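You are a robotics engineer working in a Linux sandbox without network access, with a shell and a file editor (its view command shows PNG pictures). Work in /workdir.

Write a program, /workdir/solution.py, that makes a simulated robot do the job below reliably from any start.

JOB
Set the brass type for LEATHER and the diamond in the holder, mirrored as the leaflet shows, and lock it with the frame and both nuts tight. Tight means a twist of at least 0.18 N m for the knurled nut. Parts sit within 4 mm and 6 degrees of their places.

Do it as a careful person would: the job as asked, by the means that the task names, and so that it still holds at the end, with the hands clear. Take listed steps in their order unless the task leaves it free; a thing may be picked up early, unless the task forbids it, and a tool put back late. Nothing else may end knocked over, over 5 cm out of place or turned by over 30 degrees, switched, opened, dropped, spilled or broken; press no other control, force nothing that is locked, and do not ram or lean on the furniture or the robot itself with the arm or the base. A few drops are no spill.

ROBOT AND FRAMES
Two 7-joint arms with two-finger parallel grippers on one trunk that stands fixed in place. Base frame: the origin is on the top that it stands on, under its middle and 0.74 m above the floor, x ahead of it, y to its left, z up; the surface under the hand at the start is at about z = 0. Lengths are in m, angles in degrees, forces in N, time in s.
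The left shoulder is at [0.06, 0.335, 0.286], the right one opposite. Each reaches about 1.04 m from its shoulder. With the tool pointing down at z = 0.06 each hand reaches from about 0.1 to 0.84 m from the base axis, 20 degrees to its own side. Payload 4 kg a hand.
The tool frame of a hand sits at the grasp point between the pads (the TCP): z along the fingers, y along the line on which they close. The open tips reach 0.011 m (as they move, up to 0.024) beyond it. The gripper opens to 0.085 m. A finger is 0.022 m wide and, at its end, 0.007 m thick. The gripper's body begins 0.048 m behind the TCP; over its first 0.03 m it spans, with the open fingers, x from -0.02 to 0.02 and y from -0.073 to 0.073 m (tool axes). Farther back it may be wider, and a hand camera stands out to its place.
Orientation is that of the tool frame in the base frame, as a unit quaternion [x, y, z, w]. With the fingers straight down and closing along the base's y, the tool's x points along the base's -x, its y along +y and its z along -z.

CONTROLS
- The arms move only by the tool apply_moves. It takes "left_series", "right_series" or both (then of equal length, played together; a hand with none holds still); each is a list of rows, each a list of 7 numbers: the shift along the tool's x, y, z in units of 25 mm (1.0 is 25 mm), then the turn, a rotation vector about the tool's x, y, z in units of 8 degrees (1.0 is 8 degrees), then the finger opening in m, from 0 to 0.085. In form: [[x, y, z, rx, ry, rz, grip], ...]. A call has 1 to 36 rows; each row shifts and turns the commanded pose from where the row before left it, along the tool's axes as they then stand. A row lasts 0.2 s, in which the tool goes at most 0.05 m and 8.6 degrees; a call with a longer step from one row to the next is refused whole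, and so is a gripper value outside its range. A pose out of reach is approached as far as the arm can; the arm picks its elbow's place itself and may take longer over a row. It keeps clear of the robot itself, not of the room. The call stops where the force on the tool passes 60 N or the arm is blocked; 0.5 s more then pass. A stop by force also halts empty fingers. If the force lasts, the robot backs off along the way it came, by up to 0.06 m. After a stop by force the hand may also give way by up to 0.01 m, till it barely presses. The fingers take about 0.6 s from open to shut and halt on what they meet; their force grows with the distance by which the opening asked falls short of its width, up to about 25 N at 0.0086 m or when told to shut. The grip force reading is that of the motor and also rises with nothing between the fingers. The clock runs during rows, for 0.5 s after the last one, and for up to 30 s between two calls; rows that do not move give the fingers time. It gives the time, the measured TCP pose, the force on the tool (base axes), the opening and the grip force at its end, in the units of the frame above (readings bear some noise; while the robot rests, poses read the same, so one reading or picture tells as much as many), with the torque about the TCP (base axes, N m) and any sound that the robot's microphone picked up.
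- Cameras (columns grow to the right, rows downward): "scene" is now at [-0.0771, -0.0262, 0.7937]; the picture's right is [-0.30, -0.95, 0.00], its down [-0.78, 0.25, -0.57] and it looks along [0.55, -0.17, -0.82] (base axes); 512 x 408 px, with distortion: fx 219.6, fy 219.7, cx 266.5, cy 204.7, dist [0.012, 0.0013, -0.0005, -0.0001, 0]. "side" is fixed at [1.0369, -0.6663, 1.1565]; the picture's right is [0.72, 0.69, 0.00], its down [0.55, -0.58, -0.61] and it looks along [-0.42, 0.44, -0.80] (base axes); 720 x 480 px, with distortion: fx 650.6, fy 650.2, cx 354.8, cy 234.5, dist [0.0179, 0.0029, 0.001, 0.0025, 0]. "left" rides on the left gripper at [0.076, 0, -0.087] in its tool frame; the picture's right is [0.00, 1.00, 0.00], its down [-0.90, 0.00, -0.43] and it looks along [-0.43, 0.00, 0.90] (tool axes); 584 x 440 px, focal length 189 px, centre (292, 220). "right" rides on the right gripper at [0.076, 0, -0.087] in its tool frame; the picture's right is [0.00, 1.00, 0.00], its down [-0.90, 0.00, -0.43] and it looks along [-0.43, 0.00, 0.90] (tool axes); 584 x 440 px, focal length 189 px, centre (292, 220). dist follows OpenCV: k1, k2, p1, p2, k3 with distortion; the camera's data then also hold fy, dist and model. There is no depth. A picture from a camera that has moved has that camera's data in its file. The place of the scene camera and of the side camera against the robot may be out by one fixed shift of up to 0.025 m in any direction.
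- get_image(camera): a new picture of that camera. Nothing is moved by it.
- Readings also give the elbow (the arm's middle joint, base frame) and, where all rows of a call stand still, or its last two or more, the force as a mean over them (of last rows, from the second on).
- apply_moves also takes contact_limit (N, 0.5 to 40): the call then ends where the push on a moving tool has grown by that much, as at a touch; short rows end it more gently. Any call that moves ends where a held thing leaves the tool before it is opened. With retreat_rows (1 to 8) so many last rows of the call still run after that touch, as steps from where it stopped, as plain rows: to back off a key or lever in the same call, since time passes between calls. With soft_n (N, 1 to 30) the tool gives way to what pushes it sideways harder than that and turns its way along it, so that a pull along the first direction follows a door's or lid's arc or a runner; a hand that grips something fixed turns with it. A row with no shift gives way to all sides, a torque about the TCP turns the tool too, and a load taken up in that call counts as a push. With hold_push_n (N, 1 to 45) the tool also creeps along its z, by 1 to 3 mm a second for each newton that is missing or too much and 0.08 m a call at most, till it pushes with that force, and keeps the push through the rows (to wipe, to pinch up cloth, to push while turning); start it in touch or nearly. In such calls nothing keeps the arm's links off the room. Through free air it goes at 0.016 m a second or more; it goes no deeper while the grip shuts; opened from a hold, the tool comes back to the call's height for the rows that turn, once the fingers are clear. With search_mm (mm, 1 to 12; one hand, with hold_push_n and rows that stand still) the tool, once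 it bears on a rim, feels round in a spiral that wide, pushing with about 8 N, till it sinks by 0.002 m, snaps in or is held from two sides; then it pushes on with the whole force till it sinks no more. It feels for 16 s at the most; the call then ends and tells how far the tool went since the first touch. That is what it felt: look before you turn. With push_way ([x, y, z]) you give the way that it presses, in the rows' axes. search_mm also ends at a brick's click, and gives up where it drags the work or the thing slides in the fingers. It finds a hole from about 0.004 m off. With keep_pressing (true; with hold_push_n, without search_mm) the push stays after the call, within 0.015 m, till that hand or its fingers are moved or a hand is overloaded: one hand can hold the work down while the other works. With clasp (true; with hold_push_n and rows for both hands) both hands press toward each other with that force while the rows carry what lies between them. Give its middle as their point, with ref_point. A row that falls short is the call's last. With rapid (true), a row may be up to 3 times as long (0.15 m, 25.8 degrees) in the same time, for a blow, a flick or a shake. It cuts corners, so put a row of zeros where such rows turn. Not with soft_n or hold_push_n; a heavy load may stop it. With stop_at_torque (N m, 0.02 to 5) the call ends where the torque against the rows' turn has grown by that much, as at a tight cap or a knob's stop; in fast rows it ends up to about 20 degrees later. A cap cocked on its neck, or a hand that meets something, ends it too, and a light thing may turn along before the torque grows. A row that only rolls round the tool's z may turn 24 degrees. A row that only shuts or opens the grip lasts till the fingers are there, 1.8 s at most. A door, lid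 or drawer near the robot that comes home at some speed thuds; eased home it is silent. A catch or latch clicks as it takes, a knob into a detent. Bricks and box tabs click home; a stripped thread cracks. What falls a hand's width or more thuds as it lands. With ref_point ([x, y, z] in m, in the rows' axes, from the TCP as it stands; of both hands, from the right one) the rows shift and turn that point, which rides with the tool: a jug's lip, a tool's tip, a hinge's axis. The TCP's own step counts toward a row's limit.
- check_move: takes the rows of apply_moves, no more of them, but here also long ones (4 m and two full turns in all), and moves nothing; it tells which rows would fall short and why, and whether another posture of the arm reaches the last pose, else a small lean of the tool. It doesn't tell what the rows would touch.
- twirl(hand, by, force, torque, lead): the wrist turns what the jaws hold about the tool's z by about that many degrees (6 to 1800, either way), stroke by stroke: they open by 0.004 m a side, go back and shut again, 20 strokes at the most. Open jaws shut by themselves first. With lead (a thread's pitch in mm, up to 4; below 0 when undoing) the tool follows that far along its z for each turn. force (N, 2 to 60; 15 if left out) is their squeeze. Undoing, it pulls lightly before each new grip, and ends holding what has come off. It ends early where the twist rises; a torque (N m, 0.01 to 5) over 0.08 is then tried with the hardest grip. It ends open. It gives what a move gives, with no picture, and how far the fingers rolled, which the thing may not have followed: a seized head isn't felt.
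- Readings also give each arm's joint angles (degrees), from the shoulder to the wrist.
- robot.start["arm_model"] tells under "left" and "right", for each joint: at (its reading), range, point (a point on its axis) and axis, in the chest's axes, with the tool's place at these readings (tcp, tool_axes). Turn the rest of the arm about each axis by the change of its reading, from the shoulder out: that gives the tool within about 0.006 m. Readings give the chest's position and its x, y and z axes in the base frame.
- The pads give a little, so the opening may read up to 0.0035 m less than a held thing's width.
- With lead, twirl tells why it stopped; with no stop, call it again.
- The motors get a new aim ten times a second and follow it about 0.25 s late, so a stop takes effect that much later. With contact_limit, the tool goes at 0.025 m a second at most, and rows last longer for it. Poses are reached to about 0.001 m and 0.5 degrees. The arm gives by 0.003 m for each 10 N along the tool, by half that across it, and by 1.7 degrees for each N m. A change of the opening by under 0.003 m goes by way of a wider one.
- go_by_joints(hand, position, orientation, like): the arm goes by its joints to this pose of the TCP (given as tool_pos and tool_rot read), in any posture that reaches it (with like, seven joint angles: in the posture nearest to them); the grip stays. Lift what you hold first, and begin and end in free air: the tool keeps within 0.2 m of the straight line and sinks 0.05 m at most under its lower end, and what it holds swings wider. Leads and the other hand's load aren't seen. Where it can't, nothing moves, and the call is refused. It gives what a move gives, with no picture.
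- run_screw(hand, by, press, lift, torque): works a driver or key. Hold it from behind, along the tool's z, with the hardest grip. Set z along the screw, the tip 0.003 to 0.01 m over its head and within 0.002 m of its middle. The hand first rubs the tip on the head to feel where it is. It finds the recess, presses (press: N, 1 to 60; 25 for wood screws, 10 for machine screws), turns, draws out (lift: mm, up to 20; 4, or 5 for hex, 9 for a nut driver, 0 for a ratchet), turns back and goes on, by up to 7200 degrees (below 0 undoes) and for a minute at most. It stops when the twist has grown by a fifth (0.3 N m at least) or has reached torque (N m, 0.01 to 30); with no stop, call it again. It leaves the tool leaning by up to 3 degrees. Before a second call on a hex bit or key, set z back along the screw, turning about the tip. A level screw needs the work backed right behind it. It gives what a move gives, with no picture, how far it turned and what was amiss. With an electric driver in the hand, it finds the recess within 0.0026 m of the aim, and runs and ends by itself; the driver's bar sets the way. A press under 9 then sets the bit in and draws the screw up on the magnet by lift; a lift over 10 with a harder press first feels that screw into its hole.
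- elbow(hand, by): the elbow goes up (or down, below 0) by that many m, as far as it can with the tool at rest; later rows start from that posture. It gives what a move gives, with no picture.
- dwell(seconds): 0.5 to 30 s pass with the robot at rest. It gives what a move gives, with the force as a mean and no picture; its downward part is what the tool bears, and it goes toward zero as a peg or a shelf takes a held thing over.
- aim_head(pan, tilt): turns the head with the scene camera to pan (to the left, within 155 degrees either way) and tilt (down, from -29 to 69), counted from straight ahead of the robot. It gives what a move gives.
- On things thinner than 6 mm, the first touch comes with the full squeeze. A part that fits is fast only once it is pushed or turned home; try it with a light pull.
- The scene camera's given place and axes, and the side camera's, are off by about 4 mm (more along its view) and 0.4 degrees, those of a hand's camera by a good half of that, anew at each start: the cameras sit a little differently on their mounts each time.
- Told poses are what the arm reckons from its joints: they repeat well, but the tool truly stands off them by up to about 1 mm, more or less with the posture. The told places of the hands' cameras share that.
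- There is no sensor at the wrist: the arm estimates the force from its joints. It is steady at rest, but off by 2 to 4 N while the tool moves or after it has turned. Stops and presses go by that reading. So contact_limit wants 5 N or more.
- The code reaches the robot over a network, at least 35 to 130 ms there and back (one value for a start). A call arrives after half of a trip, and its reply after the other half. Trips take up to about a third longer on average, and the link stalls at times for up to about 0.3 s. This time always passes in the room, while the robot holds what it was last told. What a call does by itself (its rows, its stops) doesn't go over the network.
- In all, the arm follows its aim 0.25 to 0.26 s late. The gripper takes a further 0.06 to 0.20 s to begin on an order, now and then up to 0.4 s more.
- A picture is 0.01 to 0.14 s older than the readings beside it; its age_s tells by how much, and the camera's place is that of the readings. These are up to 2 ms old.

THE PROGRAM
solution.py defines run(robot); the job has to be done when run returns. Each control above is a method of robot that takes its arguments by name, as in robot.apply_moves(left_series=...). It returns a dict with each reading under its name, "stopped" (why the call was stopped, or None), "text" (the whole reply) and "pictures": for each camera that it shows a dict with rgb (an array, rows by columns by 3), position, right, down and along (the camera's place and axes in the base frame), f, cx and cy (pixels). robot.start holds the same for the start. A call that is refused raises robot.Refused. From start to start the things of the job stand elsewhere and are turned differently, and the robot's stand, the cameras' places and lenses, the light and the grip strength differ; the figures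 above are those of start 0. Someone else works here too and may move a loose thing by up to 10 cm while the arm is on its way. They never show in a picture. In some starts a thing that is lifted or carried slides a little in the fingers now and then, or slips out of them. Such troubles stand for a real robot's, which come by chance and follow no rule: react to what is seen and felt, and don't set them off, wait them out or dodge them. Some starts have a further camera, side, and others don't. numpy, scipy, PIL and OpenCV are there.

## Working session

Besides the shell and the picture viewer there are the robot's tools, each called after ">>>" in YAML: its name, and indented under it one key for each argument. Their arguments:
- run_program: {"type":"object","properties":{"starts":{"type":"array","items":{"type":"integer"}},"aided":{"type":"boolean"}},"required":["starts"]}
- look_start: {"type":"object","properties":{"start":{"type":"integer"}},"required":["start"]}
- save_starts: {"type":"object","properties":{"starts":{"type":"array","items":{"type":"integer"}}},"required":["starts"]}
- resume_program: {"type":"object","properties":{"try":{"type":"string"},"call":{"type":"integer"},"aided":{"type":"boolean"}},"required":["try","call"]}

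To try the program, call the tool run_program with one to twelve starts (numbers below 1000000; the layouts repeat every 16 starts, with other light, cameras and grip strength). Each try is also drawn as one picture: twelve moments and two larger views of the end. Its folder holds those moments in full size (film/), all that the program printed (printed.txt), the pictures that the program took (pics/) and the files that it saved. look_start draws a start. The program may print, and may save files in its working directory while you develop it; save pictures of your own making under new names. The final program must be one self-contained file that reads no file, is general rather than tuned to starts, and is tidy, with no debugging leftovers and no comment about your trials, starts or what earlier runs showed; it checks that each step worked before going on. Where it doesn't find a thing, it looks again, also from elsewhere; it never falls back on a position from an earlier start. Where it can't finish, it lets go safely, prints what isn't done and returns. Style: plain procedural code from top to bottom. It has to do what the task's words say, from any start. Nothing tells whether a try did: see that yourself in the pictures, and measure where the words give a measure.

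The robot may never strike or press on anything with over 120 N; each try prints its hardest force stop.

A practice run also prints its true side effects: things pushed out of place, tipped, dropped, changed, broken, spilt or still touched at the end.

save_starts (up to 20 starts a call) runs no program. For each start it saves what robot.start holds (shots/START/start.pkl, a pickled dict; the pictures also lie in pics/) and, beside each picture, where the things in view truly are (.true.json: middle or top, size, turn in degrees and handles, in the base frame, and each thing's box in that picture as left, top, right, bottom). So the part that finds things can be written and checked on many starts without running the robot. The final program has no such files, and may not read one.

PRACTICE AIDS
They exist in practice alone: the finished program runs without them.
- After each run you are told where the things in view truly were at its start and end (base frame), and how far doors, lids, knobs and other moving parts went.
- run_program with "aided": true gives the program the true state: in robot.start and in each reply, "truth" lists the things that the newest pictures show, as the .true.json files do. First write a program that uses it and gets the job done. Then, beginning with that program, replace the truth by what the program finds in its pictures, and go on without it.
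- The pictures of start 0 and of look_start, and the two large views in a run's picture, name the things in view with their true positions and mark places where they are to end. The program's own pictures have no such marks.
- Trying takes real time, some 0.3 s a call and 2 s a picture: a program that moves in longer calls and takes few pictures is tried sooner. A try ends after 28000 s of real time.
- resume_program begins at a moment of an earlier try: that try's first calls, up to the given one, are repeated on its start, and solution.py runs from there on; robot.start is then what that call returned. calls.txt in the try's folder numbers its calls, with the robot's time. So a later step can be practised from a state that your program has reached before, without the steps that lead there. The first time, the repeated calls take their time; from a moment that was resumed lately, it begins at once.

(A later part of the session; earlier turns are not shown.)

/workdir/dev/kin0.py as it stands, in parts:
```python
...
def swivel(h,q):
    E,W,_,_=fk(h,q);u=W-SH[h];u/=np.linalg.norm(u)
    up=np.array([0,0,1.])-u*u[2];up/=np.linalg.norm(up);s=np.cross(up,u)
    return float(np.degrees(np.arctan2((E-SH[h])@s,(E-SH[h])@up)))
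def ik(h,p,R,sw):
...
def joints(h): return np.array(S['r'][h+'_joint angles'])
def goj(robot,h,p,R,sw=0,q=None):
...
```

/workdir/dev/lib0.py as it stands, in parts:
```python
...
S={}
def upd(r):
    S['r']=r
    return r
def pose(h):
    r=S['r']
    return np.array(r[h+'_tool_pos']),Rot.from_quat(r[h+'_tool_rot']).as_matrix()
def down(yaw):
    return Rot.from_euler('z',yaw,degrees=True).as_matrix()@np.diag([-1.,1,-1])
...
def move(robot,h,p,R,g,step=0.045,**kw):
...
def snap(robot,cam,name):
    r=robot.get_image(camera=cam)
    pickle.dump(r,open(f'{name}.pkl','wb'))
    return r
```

View /tmp/m0.png

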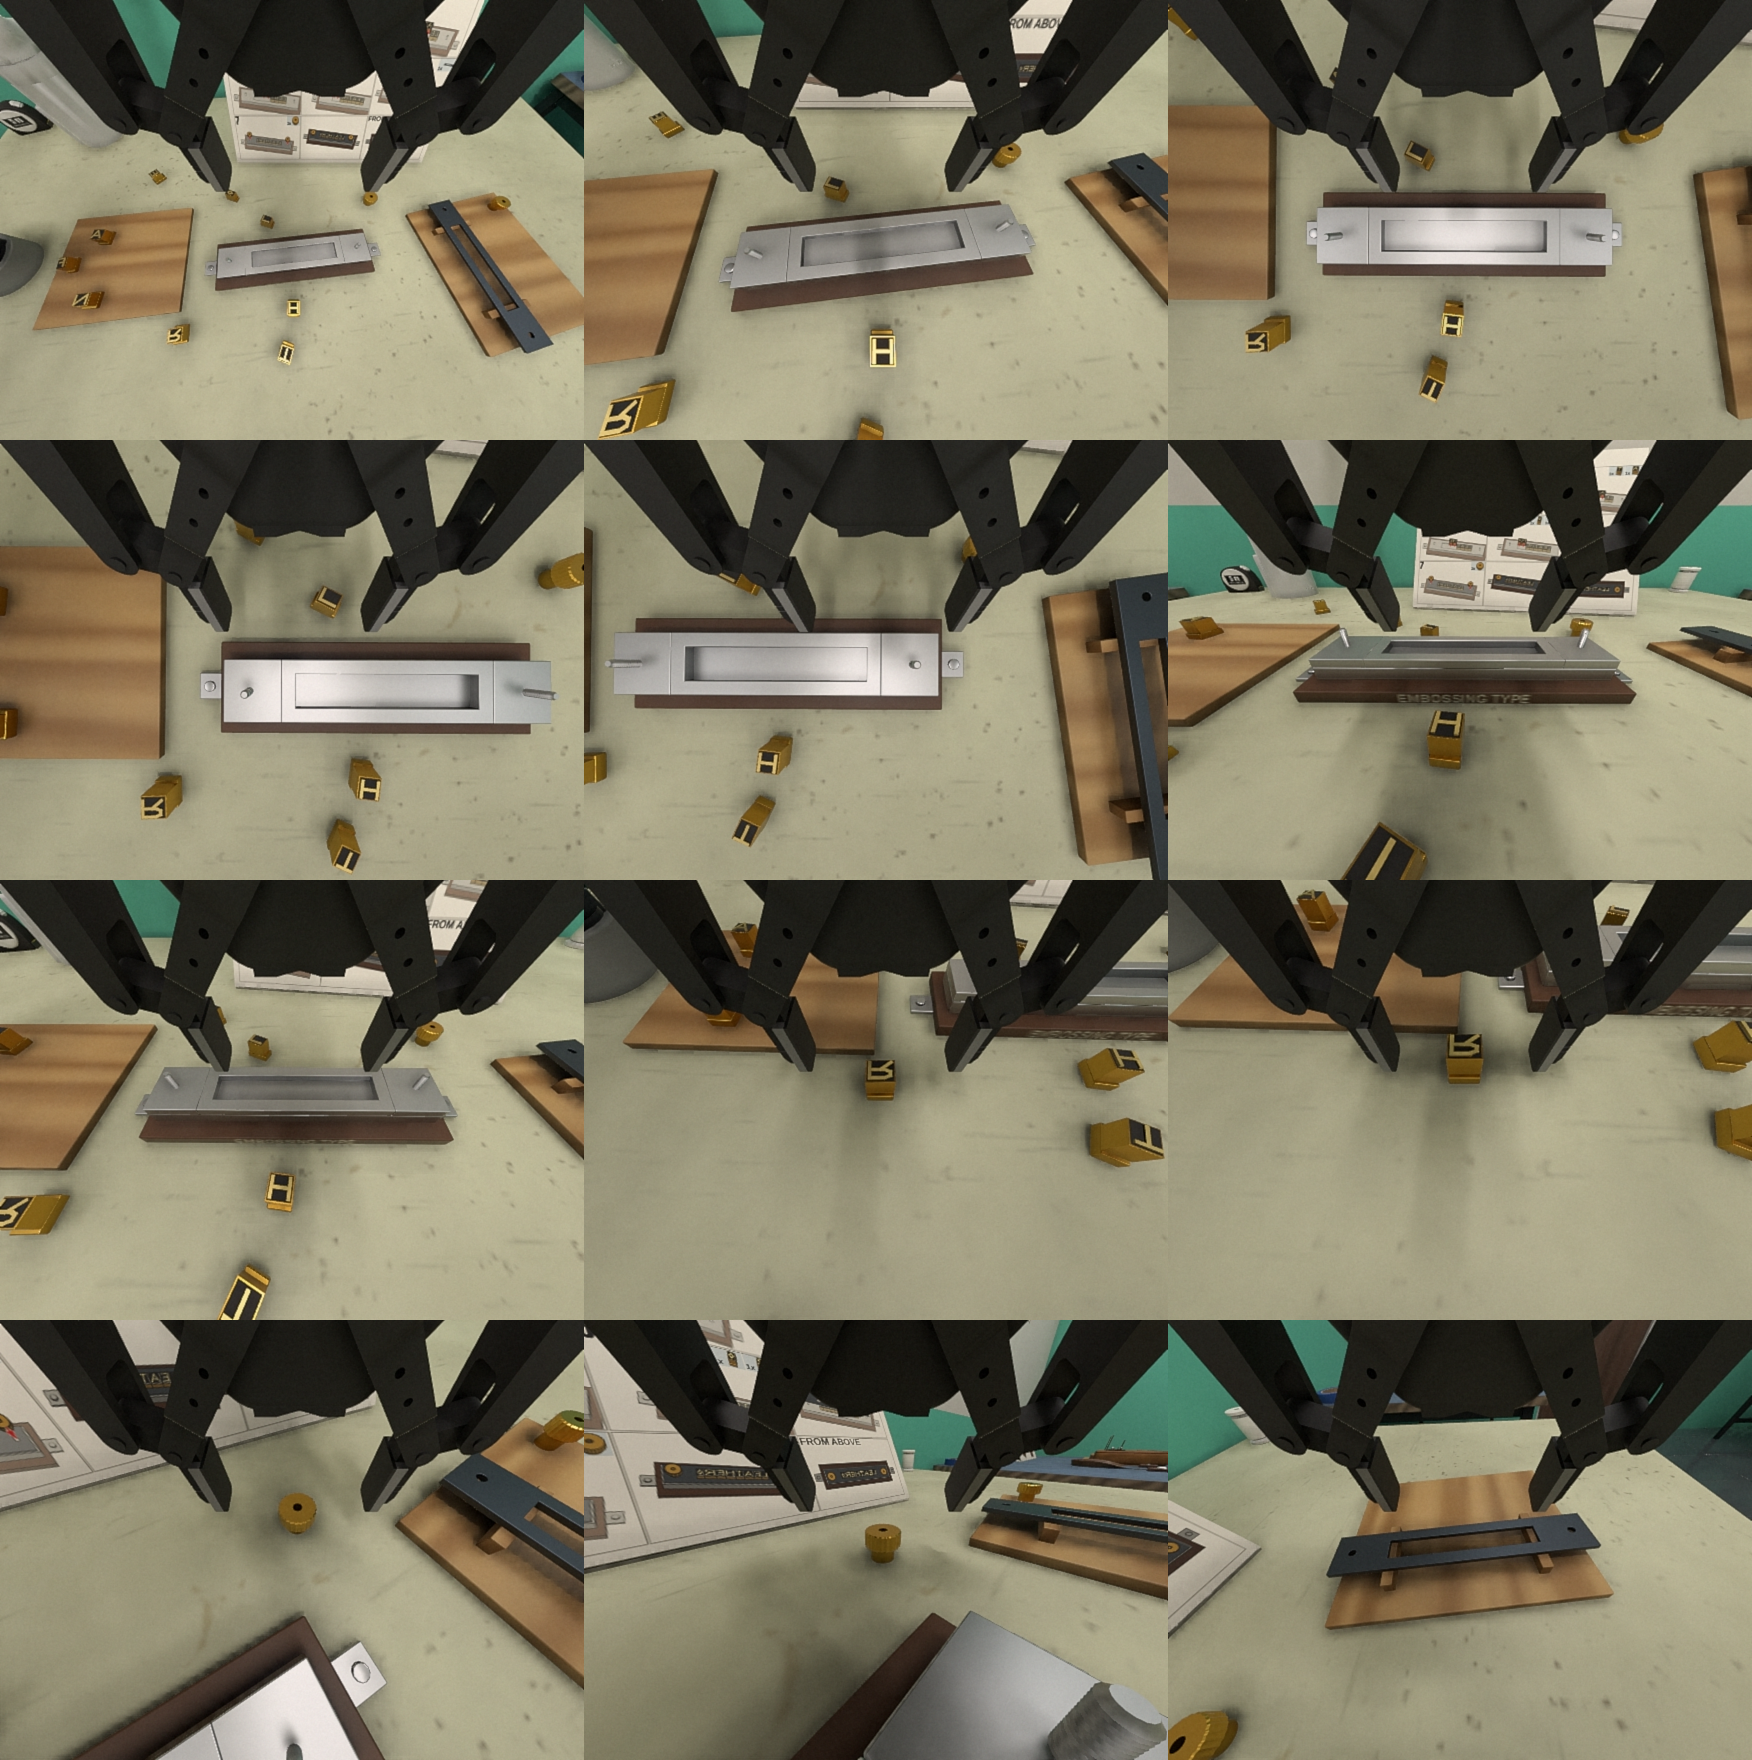

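```bash
cd /workdir; cat > dev/vis0.py <<'E'
import numpy as np,cv2,pickle
def load(f):
    r=pickle.load(open(f,'rb'));return list(r['pictures'].values())[0]
def proj(c,P):
    d=np.asarray(P,float)-c['position'];z=d@c['along']
    x=d@c['right']/z;y=d@c['down']/z
    if 'dist' in c:
        k1,k2,p1,p2,k3=c['dist'];r2=x*x+y*y;g=1+k1*r2+k2*r2*r2+k3*r2**3
        x,y=x*g+2*p1*x*y+p2*(r2+2*x*x),y*g+p1*(r2+2*y*y)+2*p2*x*y
    return np.stack([c['cx']+c['f']*x,c['cy']+c.get('fy',c['f'])*y],-1)
def ray(c,u,v):
    return c['along']+(u-c['cx'])/c['f']*c['right']+(v-c['cy'])/c['f']*c['down']
def ortho(c,o,ex,ey,w,h,res):
    u=(np.arange(w)-(w-1)/2)*res;v=-(np.arange(h)-(h-1)/2)*res
    P=np.array(o)+u[None,:,None]*np.array(ex)+v[:,None,None]*np.array(ey)
    uv=proj(c,P).astype(np.float32)-0.5
    return cv2.remap(c['rgb'],uv[...,0],uv[...,1],cv2.INTER_CUBIC)
E
python3 - <<'E'
import sys;sys.path.insert(0,'dev')
from vis0 import *
from PIL import Image
d='runs/005_start0/'
def cr(n,cx,cy,w,h,k):
    im=Image.fromarray(load(d+n+'.pkl')['rgb']).rotate(180)
    return im.crop((cx-w//2,cy-h//2,cx+w//2,cy+h//2)).resize((w*k,h*k),Image.BICUBIC)
W=Image.new('RGB',(1600,1000))
W.paste(cr('r1',296,180,66,66,6),(0,0))
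W.paste(cr('r0',530,225,132,132,3),(400,0))
W.paste(cr('n1',298,222,66,66,6),(800,0))
W.paste(cr('h5',280,298,66,66,6),(1200,0))
W.paste(cr('h5',200,225,160,90,5),(0,400))
W.paste(cr('h3',260,250,160,120,5),(800,400))
W.save('/tmp/m0.png')
E
```

```text
(no output)
```

View /tmp/m0.png

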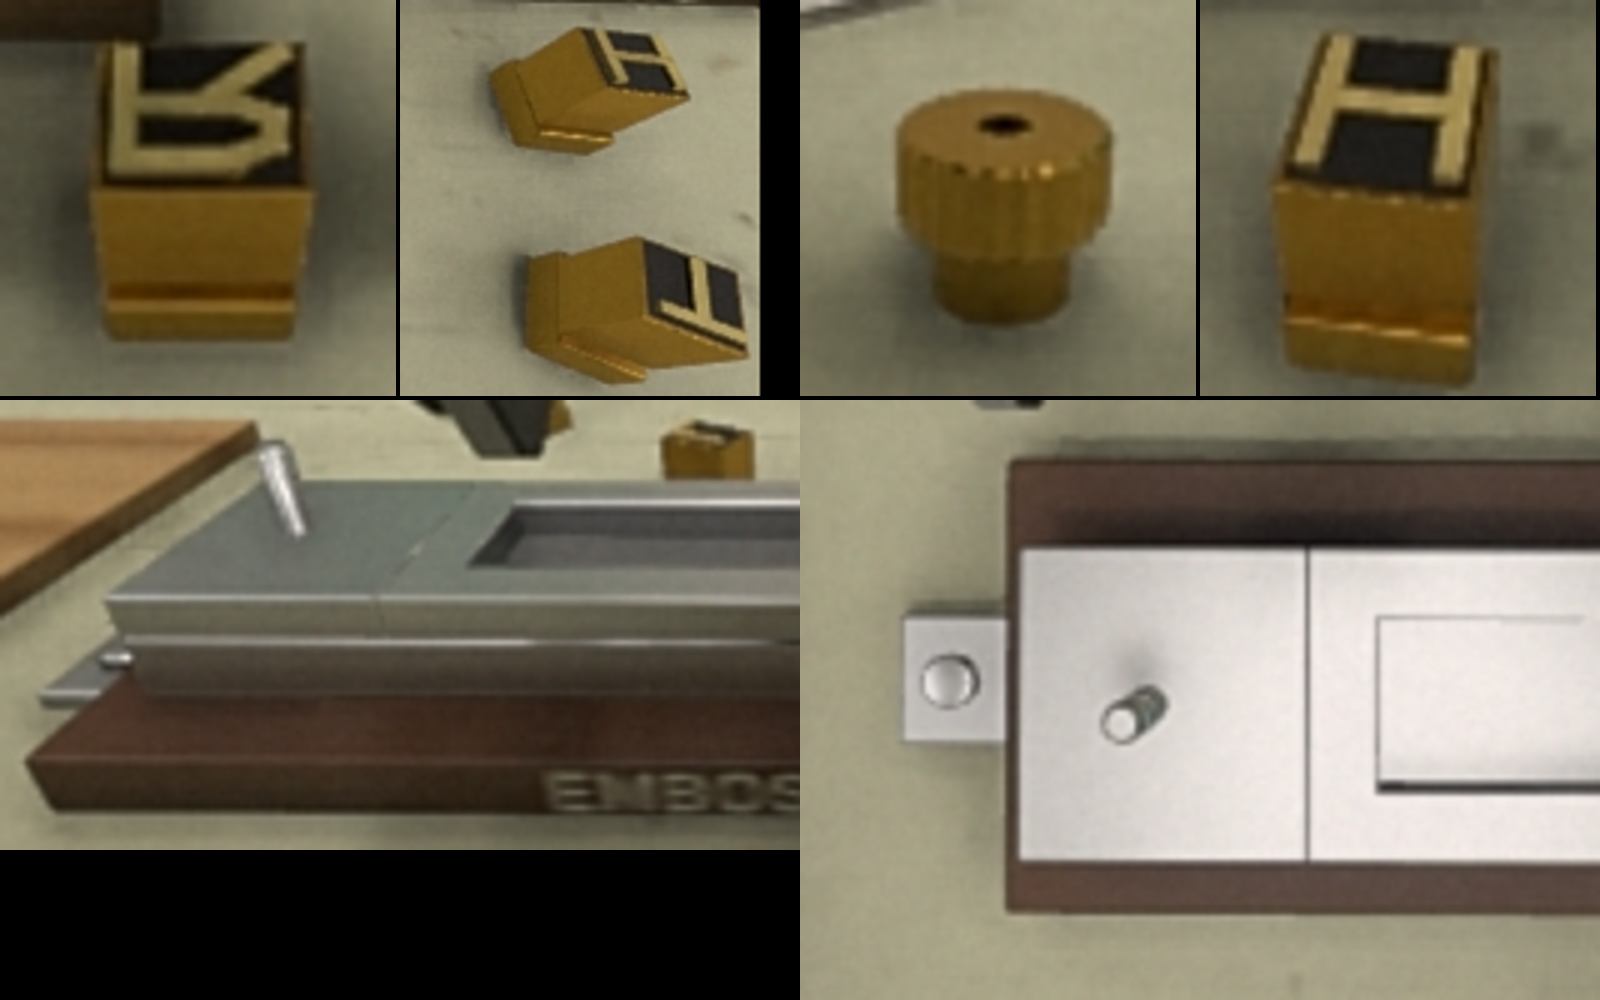

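```bash
cd /workdir
cat > dev/e4.py <<'E'
def gob(robot,h,p,R):
    Q=ik(h,np.array(p,float),R,np.arange(-40,41,10))
    Q=Q[(Q[:,1]>-30)&(Q[:,5]>0)]
    if not len(Q): print('no ik',p);return None
    q=Q[np.argmin(np.abs(Q-joints(h)).max(1)+[abs(swivel(h,q)) for q in Q])]
    return goj(robot,h,p,R,q=q)
def show(tag,p,R):
    p1,R1=pose('right');print(tag,np.round((p1-p)*1000,2),np.degrees(Rot.from_matrix(R1@R.T).as_rotvec()).round(2),S['r']['right_wrist_force'],S['r']['right_width'],S['r']['time_s'])
def run(robot):
    upd(robot.start)
    t=time.time();print(t)
    r=goj(robot,'left',[0.30,0.26,0.45],down(0),-5)
    gob(robot,'right',[0.5,-0.04,0.25],down(90))
    k=0
    for yaw,p in [(90,[0.5,0.03,0.1]),(135,[0.46,0.0,0.1]),(180,[0.47,-0.035,0.1]),(180,[0.5,-0.035,0.16]),(225,[0.47,-0.07,0.1]),(270,[0.5,-0.1,0.1]),(315,[0.53,-0.07,0.1])]:
        p=np.array(p);R=down(yaw)
        move(robot,'right',p,R,0.085);show('a',p,R)
        upd(snap(robot,'right',f'c{k}'));show('b',p,R)
        upd(robot.dwell(seconds=0.5));show('c',p,R)
        upd(snap(robot,'right',f'd{k}'));show('d',p,R);k+=1
    p=np.array([0.47,-0.035,0.1]);R=down(180)
    move(robot,'right',p,R,0.085)
    for i in range(4):
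        move(robot,'right',p,R,0.085);show('e',p,R)
    for i in range(8):
        upd(robot.apply_moves(right_series=[[0,0.2/25,0,0,0,0,0.085]]));show('f',p,R)
    for i in range(8):
        upd(robot.apply_moves(right_series=[[0,-0.2/25,0,0,0,0,0.085]]));show('g',p,R)
    for w in (0.06,0.044,0.03,0.02,0.0):
        upd(robot.apply_moves(right_series=[[0,0,0,0,0,0,w]]));show('w',p,R);snap(robot,'right',f'w{int(w*1000)}')
    print('real',time.time()-t,time.time())
E
cat dev/lib0.py dev/kin0.py dev/e4.py > solution.py; pip list 2>/dev/null | head -50
```

```text
(no output)
```

>>> run_program:
  starts: [0,3,13,14]

```text
start 0: the program crashed; ended at 18 s after 4 calls; force stops 0; side effects: none; picture: runs/006_start0/film.png
truly, at the start (base frame, m): letter l type middle [0.457, 0.032, 0.012], turned -116.0 degrees; letter e type middle [0.267, -0.296, 0.012], turned -114.0 degrees; letter a type middle [0.164, 0.033, 0.021], turned -6.0 degrees; letter t type middle [0.472, -0.179, 0.012], turned 156.0 degrees; letter h type middle [0.49, -0.122, 0.012], turned -7.0 degrees; letter e type middle [0.228, 0.167, 0.012], turned -50.0 degrees; letter r type middle [0.316, -0.138, 0.012], turned -178.0 degrees; diamond type middle [0.389, 0.099, 0.012], turned 61.0 degrees; locking frame middle [0.806, -0.092, 0.024], turned 98.0 degrees; knurled nut middle [0.665, 0.058, 0.012], turned 111.0 degrees; knurled nut middle [0.903, 0.013, 0.021], turned 6.0 degrees; leaflet middle [0.618, 0.264, 0.133], turned -7.0 degrees; type board middle [0.2, -0.012, 0.005], turned 0.0 degrees; letter n type middle [0.174, -0.074, 0.021], turned -2.0 degrees
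truly, at the end (base frame, m): letter l type middle [0.457, 0.032, 0.012], turned -116.0 degrees; letter e type middle [0.267, -0.296, 0.012], turned -114.0 degrees; letter a type middle [0.164, 0.033, 0.021], turned -6.0 degrees; letter t type middle [0.472, -0.179, 0.012], turned 156.0 degrees; letter h type middle [0.49, -0.122, 0.012], turned -7.0 degrees; letter e type middle [0.228, 0.167, 0.012], turned -50.0 degrees; letter r type middle [0.316, -0.138, 0.012], turned -178.0 degrees; diamond type middle [0.389, 0.099, 0.012], turned 61.0 degrees; locking frame middle [0.806, -0.092, 0.024], turned 98.0 degrees; knurled nut middle [0.665, 0.058, 0.012], turned 111.0 degrees; knurled nut middle [0.903, 0.013, 0.021], turned 6.0 degrees; leaflet middle [0.618, 0.264, 0.133], turned -7.0 degrees; type board middle [0.2, -0.012, 0.005], turned 0.0 degrees; letter n type middle [0.174, -0.074, 0.021], turned -2.0 degrees; frame rest middle [0.846, -0.086, 0.011], turned 8.0 degrees; letter f type middle [0.122, -0.012, 0.021], turned 5.0 degrees
1797985585.860203
goj left [0.3  0.26 0.45] err [-0.3 -0.1  0. ] 0.34 dt 2.3 want [ -3.  -8. -16.  87.  -2. 101. 167.] got [-3.0, -8.1, -15.0, 87.2, -2.1, 100.6, 167.4] sw -4.5 None
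goj right [ 0.5  -0.04  0.25] err [ 0.4 -0.1  0.1] 0.11 dt 13.9 want [  34.   32.    0.   72.   -0.   75. -124.] got [33.1, 32.3, -0.3, 72.9, 0.2, 75.0, -123.4] sw -0.2 None
move right [0.5  0.03 0.1 ] err [ 0.   1.  -0.1] 0.16 t 17.6 [39.6, 46.2, 0.7, 76.0, -0.5, 57.9, -128.9]
a [ 0.   1.  -0.1] [-0.16  0.    0.  ] [3.5, -2.7, 1.9] 0.0853 17.6
Traceback (most recent call last):
  File "solution.py", line 114, in run
    upd(snap(robot,'right',f'c{k}'));show('b',p,R)
                                     ~~~~^^^^^^^^^
  File "solution.py", line 104, in show
    p1,R1=pose('right');print(tag,np.round((p1-p)*1000,2),np.degrees(Rot.from_matrix(R1@R.T).as_rotvec()).round(2),S['r']['right_wrist_force'],S['r']['right_width'],S['r']['time_s'])
          ~~~~^^^^^^^^^
  File "solution.py", line 10, in pose
    return np.array(r[h+'_tool_pos']),Rot.from_quat(r[h+'_tool_rot']).as_matrix()
                    ~^^^^^^^^^^^^^^^
KeyError: 'right_tool_pos'

start 3: the program crashed; ended at 18 s after 4 calls; force stops 0; side effects: none; picture: runs/006_start3/film.png
truly, at the start (base frame, m): letter l type middle [0.295, -0.209, 0.012], turned -19.0 degrees; letter e type middle [0.345, 0.054, 0.012], turned -155.0 degrees; letter a type middle [0.244, -0.203, 0.012], turned 21.0 degrees; letter t type middle [0.108, 0.08, 0.021], turned 65.0 degrees; letter h type middle [0.256, 0.158, 0.012], turned 138.0 degrees; letter e type middle [0.46, 0.111, 0.012], turned -82.0 degrees; letter r type middle [0.435, -0.163, 0.012], turned 143.0 degrees; diamond type middle [0.053, -0.124, 0.012], turned 161.0 degrees; locking frame middle [0.791, -0.005, 0.024], turned 101.0 degrees; knurled nut middle [0.594, 0.176, 0.012], turned -33.0 degrees; knurled nut middle [0.659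, -0.171, 0.012], turned -69.0 degrees; leaflet middle [0.434, 0.323, 0.133], turned -3.0 degrees; type board middle [0.2, -0.012, 0.005], turned 0.0 degrees; letter n type middle [0.174, -0.074, 0.021], turned -2.0 degrees; letter f type middle [0.122, -0.012, 0.021], turned 5.0 degrees
truly, at the end (base frame, m): letter l type middle [0.295, -0.209, 0.012], turned -19.0 degrees; letter e type middle [0.345, 0.054, 0.012], turned -155.0 degrees; letter a type middle [0.244, -0.203, 0.012], turned 21.0 degrees; letter t type middle [0.108, 0.08, 0.021], turned 65.0 degrees; letter h type middle [0.256, 0.158, 0.012], turned 138.0 degrees; letter e type middle [0.46, 0.111, 0.012], turned -82.0 degrees; letter r type middle [0.435, -0.163, 0.012], turned 143.0 degrees; diamond type middle [0.053, -0.124, 0.012], turned 161.0 degrees; locking frame middle [0.791, -0.005, 0.024], turned 101.0 degrees; knurled nut middle [0.594, 0.176, 0.012], turned -33.0 degrees; knurled nut middle [0.659, -0.171, 0.012], turned -69.0 degrees; leaflet middle [0.434, 0.323, 0.133], turned -3.0 degrees; type board middle [0.2, -0.012, 0.005], turned 0.0 degrees; frame rest middle [0.83, 0.003, 0.011], turned 11.0 degrees; letter n type middle [0.174, -0.074, 0.021], turned -2.0 degrees; letter f type middle [0.122, -0.012, 0.021], turned 5.0 degrees
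1797985588.068202
goj left [0.3  0.26 0.45] err [-0.3  0.6  0. ] 0.16 dt 2.2 want [ -3.  -8. -16.  87.  -2. 101. 167.] got [-1.9, -8.2, -14.0, 87.3, -2.0, 100.4, 167.7] sw -4.2 None
goj right [ 0.5  -0.04  0.25] err [ 0.2 -0.1  0. ] 0.18 dt 13.8 want [  34.   32.    0.   72.   -0.   75. -124.] got [33.5, 32.1, 0.5, 73.2, -0.3, 74.7, -122.9] sw 0.3 None
move right [0.5  0.03 0.1 ] err [-0.6 -0.2 -0.5] 0.11 t 17.5 [39.9, 46.1, 1.3, 76.2, -1.1, 57.9, -128.3]
a [-0.6 -0.2 -0.5] [-0.08  0.08  0.  ] [0.3, -0.6, -0.3] 0.0851 17.5
Traceback (most recent call last):
  File "solution.py", line 114, in run
    upd(snap(robot,'right',f'c{k}'));show('b',p,R)
                                     ~~~~^^^^^^^^^
  File "solution.py", line 104, in show
    p1,R1=pose('right');print(tag,np.round((p1-p)*1000,2),np.degrees(Rot.from_matrix(R1@R.T).as_rotvec()).round(2),S['r']['right_wrist_force'],S['r']['right_width'],S['r']['time_s'])
          ~~~~^^^^^^^^^
  File "solution.py", line 10, in pose
    return np.array(r[h+'_tool_pos']),Rot.from_quat(r[h+'_tool_rot']).as_matrix()
                    ~^^^^^^^^^^^^^^^
KeyError: 'right_tool_pos'

start 13: the program crashed; ended at 17 s after 4 calls; force stops 0; side effects: none; picture: runs/006_start13/film.png
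truly, at the start (base frame, m): letter l type middle [0.349, 0.068, 0.012], turned 174.0 degrees; letter e type middle [0.102, 0.071, 0.021], turned 35.0 degrees; letter a type middle [0.226, 0.18, 0.012], turned 106.0 degrees; letter t type middle [0.39, -0.149, 0.012], turned 113.0 degrees; letter h type middle [0.296, 0.066, 0.021], turned -155.0 degrees; letter e type middle [0.414, 0.038, 0.012], turned -50.0 degrees; letter r type middle [0.166, -0.142, 0.012], turned -18.0 degrees; diamond type middle [0.252, -0.176, 0.012], turned -99.0 degrees; locking frame middle [0.758, -0.024, 0.024], turned 88.0 degrees; knurled nut middle [0.486, 0.076, 0.012], turned -6.0 degrees; knurled nut middle [0.625, -0.151, 0.012], turned -37.0 degrees; leaflet middle [0.48, 0.306, 0.133], turned 2.0 degrees; type board middle [0.2, -0.012, 0.005], turned 0.0 degrees; letter n type middle [0.174, -0.074, 0.021], turned -2.0 degrees; letter f type middle [0.122, -0.012, 0.021], turned 5.0 degrees
truly, at the end (base frame, m): letter l type middle [0.349, 0.068, 0.012], turned 174.0 degrees; letter e type middle [0.102, 0.071, 0.021], turned 35.0 degrees; letter a type middle [0.226, 0.18, 0.012], turned 106.0 degrees; letter t type middle [0.39, -0.149, 0.012], turned 113.0 degrees; letter h type middle [0.296, 0.066, 0.021], turned -155.0 degrees; letter e type middle [0.414, 0.038, 0.012], turned -50.0 degrees; letter r type middle [0.166, -0.142, 0.012], turned -18.0 degrees; diamond type middle [0.252, -0.176, 0.012], turned -99.0 degrees; locking frame middle [0.758, -0.024, 0.024], turned 88.0 degrees; knurled nut middle [0.486, 0.076, 0.012], turned -6.0 degrees; knurled nut middle [0.625, -0.151, 0.012], turned -37.0 degrees; leaflet middle [0.48, 0.306, 0.133], turned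 2.0 degrees; frame rest middle [0.798, -0.026, 0.011], turned -2.0 degrees; type board middle [0.2, -0.012, 0.005], turned 0.0 degrees; letter n type middle [0.174, -0.074, 0.021], turned -2.0 degrees; letter f type middle [0.122, -0.012, 0.021], turned 5.0 degrees
1797985587.3334365
goj left [0.3  0.26 0.45] err [-0.3 -0.1 -0.1] 0.26 dt 1.8 want [ -3.  -8. -16.  87.  -2. 101. 167.] got [-1.6, -8.2, -13.9, 87.4, -2.0, 100.3, 167.4] sw -4.2 None
goj right [ 0.5  -0.04  0.25] err [ 0.4 -0.6 -0.1] 0.16 dt 13.9 want [  34.   32.    0.   72.   -0.   75. -124.] got [33.7, 32.2, 1.1, 72.9, -0.7, 75.0, -122.6] sw 0.7 None
move right [0.5  0.03 0.1 ] err [0.4 0.5 0.5] 0.11 t 17.0 [40.2, 46.0, 1.9, 76.3, -1.6, 57.6, -128.1]
a [0.4 0.5 0.5] [ 0.08 -0.08  0.  ] [-0.8, 1.4, 3.7] 0.0853 17.0
Traceback (most recent call last):
  File "solution.py", line 114, in run
    upd(snap(robot,'right',f'c{k}'));show('b',p,R)
                                     ~~~~^^^^^^^^^
  File "solution.py", line 104, in show
    p1,R1=pose('right');print(tag,np.round((p1-p)*1000,2),np.degrees(Rot.from_matrix(R1@R.T).as_rotvec()).round(2),S['r']['right_wrist_force'],S['r']['right_width'],S['r']['time_s'])
          ~~~~^^^^^^^^^
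  File "solution.py", line 10, in pose
    return np.array(r[h+'_tool_pos']),Rot.from_quat(r[h+'_tool_rot']).as_matrix()
                    ~^^^^^^^^^^^^^^^
KeyError: 'right_tool_pos'

start 14: the program crashed; ended at 18 s after 4 calls; force stops 0; side effects: none; picture: runs/006_start14/film.png
truly, at the start (base frame, m): letter l type middle [0.21, 0.151, 0.012], turned -32.0 degrees; letter e type middle [0.21, -0.224, 0.012], turned 90.0 degrees; letter a type middle [0.386, 0.101, 0.012], turned -14.0 degrees; letter t type middle [0.367, 0.037, 0.012], turned -1.0 degrees; letter h type middle [0.301, -0.012, 0.021], turned 118.0 degrees; letter e type middle [0.158, 0.017, 0.021], turned -62.0 degrees; letter r type middle [0.507, 0.087, 0.012], turned -63.0 degrees; diamond type middle [0.463, 0.075, 0.012], turned 85.0 degrees; locking frame middle [0.773, 0.04, 0.024], turned 78.0 degrees; knurled nut middle [0.624, -0.182, 0.012], turned -126.0 degrees; knurled nut middle [0.56, -0.132, 0.012], turned 141.0 degrees; leaflet middle [0.436, 0.291, 0.133], turned 2.0 degrees; letter n type middle [0.174, -0.074, 0.021], turned -2.0 degrees; type board middle [0.2, -0.012, 0.005], turned 0.0 degrees; letter f type middle [0.122, -0.012, 0.021], turned 5.0 degrees
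truly, at the end (base frame, m): letter l type middle [0.21, 0.151, 0.012], turned -32.0 degrees; letter e type middle [0.21, -0.224, 0.012], turned 90.0 degrees; letter a type middle [0.386, 0.101, 0.012], turned -14.0 degrees; letter t type middle [0.367, 0.037, 0.012], turned -1.0 degrees; letter h type middle [0.301, -0.012, 0.021], turned 118.0 degrees; letter e type middle [0.158, 0.017, 0.021], turned -62.0 degrees; letter r type middle [0.507, 0.087, 0.012], turned -63.0 degrees; diamond type middle [0.463, 0.075, 0.012], turned 85.0 degrees; locking frame middle [0.773, 0.04, 0.024], turned 78.0 degrees; knurled nut middle [0.624, -0.182, 0.012], turned -126.0 degrees; knurled nut middle [0.56, -0.132, 0.012], turned 141.0 degrees; leaflet middle [0.436, 0.291, 0.133], turned 2.0 degrees; type board middle [0.2, -0.012, 0.005], turned 0.0 degrees; frame rest middle [0.813, 0.031, 0.011], turned -12.0 degrees; letter n type middle [0.174, -0.074, 0.021], turned -2.0 degrees; letter f type middle [0.122, -0.012, 0.021], turned 5.0 degrees
1797985587.4052227
goj left [0.3  0.26 0.45] err [-0.1 -0.4  0. ] 0.28 dt 1.9 want [ -3.  -8. -16.  87.  -2. 101. 167.] got [-2.8, -8.2, -15.0, 87.3, -2.0, 100.4, 167.6] sw -4.5 None
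goj right [ 0.5  -0.04  0.25] err [ 0.4 -0.3  0.2] 0.27 dt 14.0 want [  34.   32.    0.   72.   -0.   75. -124.] got [34.3, 32.0, 2.2, 73.2, -1.4, 74.7, -122.2] sw 1.3 None
move right [0.5  0.03 0.1 ] err [-0.5 -0.2 -0.8] 0.23 t 17.5 [39.9, 46.1, 1.2, 76.3, -0.8, 57.7, -128.8]
a [-0.5 -0.2 -0.8] [-0.16  0.   -0.16] [1.5, -2.9, 1.3] 0.0853 17.5
Traceback (most recent call last):
  File "solution.py", line 114, in run
    upd(snap(robot,'right',f'c{k}'));show('b',p,R)
                                     ~~~~^^^^^^^^^
  File "solution.py", line 104, in show
    p1,R1=pose('right');print(tag,np.round((p1-p)*1000,2),np.degrees(Rot.from_matrix(R1@R.T).as_rotvec()).round(2),S['r']['right_wrist_force'],S['r']['right_width'],S['r']['time_s'])
          ~~~~^^^^^^^^^
  File "solution.py", line 10, in pose
    return np.array(r[h+'_tool_pos']),Rot.from_quat(r[h+'_tool_rot']).as_matrix()
                    ~^^^^^^^^^^^^^^^
KeyError: 'right_tool_pos'
```

```bash
cd /workdir; for d in runs/006* runs/007* runs/008* runs/009*; do echo $d; head -1 $d/printed.txt; tail -1 $d/printed.txt; done; cut -c1-150 runs/006*0/printed.txt | grep -v '^move' | head -70
```

```text
runs/006_start0
1797985585.860203
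KeyError: 'right_tool_pos'
runs/006_start13
1797985587.3334365
KeyError: 'right_tool_pos'
runs/006_start14
1797985587.4052227
KeyError: 'right_tool_pos'
runs/006_start3
1797985588.068202
KeyError: 'right_tool_pos'
runs/007*
runs/008*
runs/009*
1797985585.860203
goj left [0.3  0.26 0.45] err [-0.3 -0.1  0. ] 0.34 dt 2.3 want [ -3.  -8. -16.  87.  -2. 101. 167.] got [-3.0, -8.1, -15.0, 87.2, -2.1, 100.6, 167.4]
goj right [ 0.5  -0.04  0.25] err [ 0.4 -0.1  0.1] 0.11 dt 13.9 want [  34.   32.    0.   72.   -0.   75. -124.] got [33.1, 32.3, -0.3, 72.9, 0.2, 75.
a [ 0.   1.  -0.1] [-0.16  0.    0.  ] [3.5, -2.7, 1.9] 0.0853 17.6
Traceback (most recent call last):
  File "solution.py", line 114, in run
    upd(snap(robot,'right',f'c{k}'));show('b',p,R)
                                     ~~~~^^^^^^^^^
  File "solution.py", line 104, in show
    p1,R1=pose('right');print(tag,np.round((p1-p)*1000,2),np.degrees(Rot.from_matrix(R1@R.T).as_rotvec()).round(2),S['r']['right_wrist_force'],S['r'][
          ~~~~^^^^^^^^^
  File "solution.py", line 10, in pose
    return np.array(r[h+'_tool_pos']),Rot.from_quat(r[h+'_tool_rot']).as_matrix()
                    ~^^^^^^^^^^^^^^^
KeyError: 'right_tool_pos'head: cannot open 'runs/007*/printed.txt' for reading: No such file or directory
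tail: cannot open 'runs/007*/printed.txt' for reading: No such file or directory
head: cannot open 'runs/008*/printed.txt' for reading: No such file or directory
tail: cannot open 'runs/008*/printed.txt' for reading: No such file or directory
head: cannot open 'runs/009*/printed.txt' for reading: No such file or directory
tail: cannot open 'runs/009*/printed.txt' for reading: No such file or directory
```

```bash
cd /workdir
sed -i 's/upd(snap(\([^)]*\)))/snap(\1)/' dev/e4.py; cat >> dev/lib0.py <<'E'
_LOG=open('log.txt','w')
def print(*a):
    _LOG.write(' '.join(str(x) for x in a)+'\n');_LOG.flush()
E
cat dev/lib0.py dev/kin0.py dev/e4.py > solution.py; grep snap dev/e4.py
```

```text
        snap(robot,'right',f'c{k}');show('b',p,R)
        snap(robot,'right',f'd{k}');show('d',p,R);k+=1
        upd(robot.apply_moves(right_series=[[0,0,0,0,0,0,w]]));show('w',p,R);snap(robot,'right',f'w{int(w*1000)}')
```

>>> run_program:
  starts: [0,13]

```text
start 0: the program ran to its end; ended at 60 s after 61 calls; force stops 0; side effects: none; picture: runs/007_start0/film.png
truly, at the start (base frame, m): letter l type middle [0.457, 0.032, 0.012], turned -116.0 degrees; letter e type middle [0.267, -0.296, 0.012], turned -114.0 degrees; letter a type middle [0.164, 0.033, 0.021], turned -6.0 degrees; letter t type middle [0.472, -0.179, 0.012], turned 156.0 degrees; letter h type middle [0.49, -0.122, 0.012], turned -7.0 degrees; letter e type middle [0.228, 0.167, 0.012], turned -50.0 degrees; letter r type middle [0.316, -0.138, 0.012], turned -178.0 degrees; diamond type middle [0.389, 0.099, 0.012], turned 61.0 degrees; locking frame middle [0.806, -0.092, 0.024], turned 98.0 degrees; knurled nut middle [0.665, 0.058, 0.012], turned 111.0 degrees; knurled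 nut middle [0.903, 0.013, 0.021], turned 6.0 degrees; leaflet middle [0.618, 0.264, 0.133], turned -7.0 degrees; type board middle [0.2, -0.012, 0.005], turned 0.0 degrees; letter n type middle [0.174, -0.074, 0.021], turned -2.0 degrees
truly, at the end (base frame, m): letter l type middle [0.457, 0.032, 0.012], turned -116.0 degrees; letter e type middle [0.267, -0.296, 0.012], turned -114.0 degrees; letter a type middle [0.164, 0.033, 0.021], turned -6.0 degrees; letter t type middle [0.472, -0.179, 0.012], turned 156.0 degrees; letter h type middle [0.49, -0.122, 0.012], turned -7.0 degrees; letter e type middle [0.228, 0.167, 0.012], turned -50.0 degrees; letter r type middle [0.316, -0.138, 0.012], turned -178.0 degrees; diamond type middle [0.389, 0.099, 0.012], turned 61.0 degrees; locking frame middle [0.806, -0.092, 0.024], turned 98.0 degrees; knurled nut middle [0.665, 0.058, 0.012], turned 111.0 degrees; knurled nut middle [0.903, 0.013, 0.021], turned 6.0 degrees; type board middle [0.2, -0.012, 0.005], turned 0.0 degrees; letter n type middle [0.174, -0.074, 0.021], turned -2.0 degrees; leaflet middle [0.618, 0.264, 0.133], turned -7.0 degrees; letter f type middle [0.122, -0.012, 0.021], turned 5.0 degrees; frame rest middle [0.846, -0.086, 0.011], turned 8.0 degrees

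start 13: the program ran to its end; ended at 61 s after 61 calls; force stops 0; side effects: none; picture: runs/007_start13/film.png
truly, at the start (base frame, m): letter l type middle [0.349, 0.068, 0.012], turned 174.0 degrees; letter e type middle [0.102, 0.071, 0.021], turned 35.0 degrees; letter a type middle [0.226, 0.18, 0.012], turned 106.0 degrees; letter t type middle [0.39, -0.149, 0.012], turned 113.0 degrees; letter h type middle [0.296, 0.066, 0.021], turned -155.0 degrees; letter e type middle [0.414, 0.038, 0.012], turned -50.0 degrees; letter r type middle [0.166, -0.142, 0.012], turned -18.0 degrees; diamond type middle [0.252, -0.176, 0.012], turned -99.0 degrees; locking frame middle [0.758, -0.024, 0.024], turned 88.0 degrees; knurled nut middle [0.486, 0.076, 0.012], turned -6.0 degrees; knurled nut middle [0.625, -0.151, 0.012], turned -37.0 degrees; leaflet middle [0.48, 0.306, 0.133], turned 2.0 degrees; type board middle [0.2, -0.012, 0.005], turned 0.0 degrees; letter n type middle [0.174, -0.074, 0.021], turned -2.0 degrees; letter f type middle [0.122, -0.012, 0.021], turned 5.0 degrees
truly, at the end (base frame, m): letter l type middle [0.349, 0.068, 0.012], turned 174.0 degrees; letter e type middle [0.102, 0.071, 0.021], turned 35.0 degrees; letter a type middle [0.226, 0.18, 0.012], turned 106.0 degrees; letter t type middle [0.39, -0.149, 0.012], turned 113.0 degrees; letter h type middle [0.296, 0.066, 0.021], turned -155.0 degrees; letter e type middle [0.414, 0.038, 0.012], turned -50.0 degrees; letter r type middle [0.166, -0.142, 0.012], turned -18.0 degrees; diamond type middle [0.252, -0.176, 0.012], turned -99.0 degrees; locking frame middle [0.758, -0.024, 0.024], turned 88.0 degrees; knurled nut middle [0.486, 0.076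, 0.012], turned -6.0 degrees; knurled nut middle [0.625, -0.151, 0.012], turned -37.0 degrees; type board middle [0.2, -0.012, 0.005], turned 0.0 degrees; letter n type middle [0.174, -0.074, 0.021], turned -2.0 degrees; leaflet middle [0.48, 0.306, 0.133], turned 2.0 degrees; frame rest middle [0.798, -0.026, 0.011], turned -2.0 degrees; letter f type middle [0.122, -0.012, 0.021], turned 5.0 degrees
```

```bash
cd /workdir; grep -v '^move\|^b\|^d\|^goj' runs/007*0/log.txt | head -70; cat runs/007_start0/c2.pkl | python3 -c "
import sys,pickle
r=pickle.load(sys.stdin.buffer);print({k:v for k,v in r.items() if k!='pictures'})"
```

```text
1797985642.6786678
a [0.4 0.4 0.7] [ 0.08 -0.24  0.32] [4.5, -2.7, 1.4] 0.0853 17.7
c [0.4 0.4 0.9] [ 0.24 -0.24  0.32] [3.5, -1.9, 2.0] 0.0853 18.8
a [ 0.1 -0.   0. ] [-0.26 -0.02 -0.03] [5.1, -2.5, 3.2] 0.0853 20.6
c [ 0.2  0.2 -0.1] [-0.26 -0.02 -0.13] [4.6, -2.1, 3.4] 0.0853 21.7
a [-0.5 -0.3  0.1] [-0.11  0.    0.23] [4.0, -2.5, 3.9] 0.0853 23.5
c [-0.4 -0.1  0.3] [-0.11  0.    0.  ] [4.3, -2.1, 4.1] 0.0853 24.6
a [-0.3  0.   0.6] [-0.11  0.11  0.  ] [4.8, -2.3, 4.1] 0.0853 25.6
c [-0.2  0.   0.2] [-0.11  0.11  0.  ] [4.9, -2.4, 4.1] 0.0853 26.7
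a [ 0.1  0.2 -0.4] [ 0.41 -0.08  0.03] [3.7, -2.5, 2.9] 0.0853 28.6
c [ 0.2  0.2 -0.8] [ 0.26 -0.02  0.03] [3.6, -2.5, 3.1] 0.0853 29.7
a [ 0.5 -0.5  0.1] [ 0.32 -0.16  0.  ] [2.9, -1.6, 2.2] 0.0853 31.5
c [ 0.2 -0.6  0.1] [ 0.32 -0.16 -0.16] [3.1, -1.0, 3.0] 0.0853 32.6
a [-0.3 -0.3 -0.2] [-0.42  0.18  0.33] [2.2, -0.9, 0.4] 0.0853 34.4
c [-0.2 -0.3  0.2] [-0.32  0.13  0.23] [2.3, -1.2, 0.9] 0.0853 35.5
e [ 0.1 -0.2 -0.6] [-0.23  0.23 -0.34] [4.9, -2.7, 3.0] 0.0853 40.2
e [-0.5 -0.4  0.6] [-0.   -0.46  0.23] [3.7, -3.2, 3.8] 0.0853 41.1
e [ 1.3  1.1 -0.2] [0.23 0.23 0.23] [5.3, -2.6, 3.2] 0.0853 41.8
e [-0.3 -1.1 -0.2] [-0.34  0.   -0.23] [5.1, -2.7, 3.5] 0.0853 42.6
f [-0.2 -0.8  0.1] [-0.34  0.   -0.23] [4.9, -3.0, 3.6] 0.0853 43.3
f [-0.2 -0.8  0.1] [-0.34  0.   -0.23] [4.7, -2.8, 3.3] 0.0853 44.0
f [-0.2 -0.8  0.1] [-0.34  0.   -0.23] [4.7, -2.7, 3.4] 0.0853 44.8
f [-0.5 -1.6 -0.1] [-0.34  0.   -0.23] [4.4, -2.8, 3.4] 0.0853 45.5
f [-0.5 -1.2 -0.2] [-0.34  0.   -0.23] [4.7, -2.8, 3.0] 0.0853 46.3
f [-0.6 -1.2 -0.2] [-0.34  0.   -0.23] [4.6, -2.7, 3.1] 0.0853 47.0
f [-0.8 -2.3 -0.2] [-0.34  0.   -0.23] [5.0, -2.0, 3.7] 0.0853 47.8
f [-0.7 -2.2 -0.1] [-0.34  0.   -0.23] [4.9, -2.3, 4.0] 0.0853 48.5
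g [-0.7 -2.2 -0.2] [-0.34  0.   -0.23] [4.6, -2.4, 3.7] 0.0853 49.2
g [-0.7 -2.2 -0.2] [-0.34  0.   -0.23] [4.6, -2.6, 3.2] 0.0853 50.0
g [-0.4 -1.2  0. ] [-0.34  0.   -0.23] [5.2, -2.9, 3.4] 0.0853 50.7
g [-0.6 -1.3 -0.2] [-0.34  0.   -0.23] [5.6, -3.1, 3.6] 0.0853 51.5
g [-0.5 -1.3 -0.1] [-0.34  0.   -0.23] [5.5, -3.0, 3.9] 0.0853 52.2
g [-0.5 -1.3 -0.1] [-0.34  0.   -0.23] [5.9, -2.8, 4.0] 0.0853 53.0
g [-0.5 -1.3 -0.1] [-0.34  0.   -0.23] [5.7, -2.6, 4.2] 0.0853 53.7
g [-0.5 -1.3 -0.1] [-0.34  0.   -0.23] [5.9, -2.7, 3.8] 0.0853 54.4
w [-0.2 -0.4 -0.1] [-0.34  0.   -0.23] [5.2, -3.3, 4.3] 0.0601 55.6
w [-0.2 -0.4 -0.2] [-0.34  0.   -0.23] [5.2, -3.3, 4.4] 0.044 56.6
w [-0.2 -0.4 -0.2] [-0.34  0.   -0.23] [5.3, -3.4, 4.3] 0.0301 57.6
w [-0.2 -0.4 -0.3] [-0.34  0.   -0.23] [5.4, -3.6, 4.4] 0.0201 58.5
w [-0.2 -0.4 -0.3] [-0.34  0.   -0.23] [5.6, -3.6, 4.2] 0.0 59.7
real 66.54620242118835 1797985709.224872
{'stopped': None, 'text': 'taken', 'taken': ''}
```

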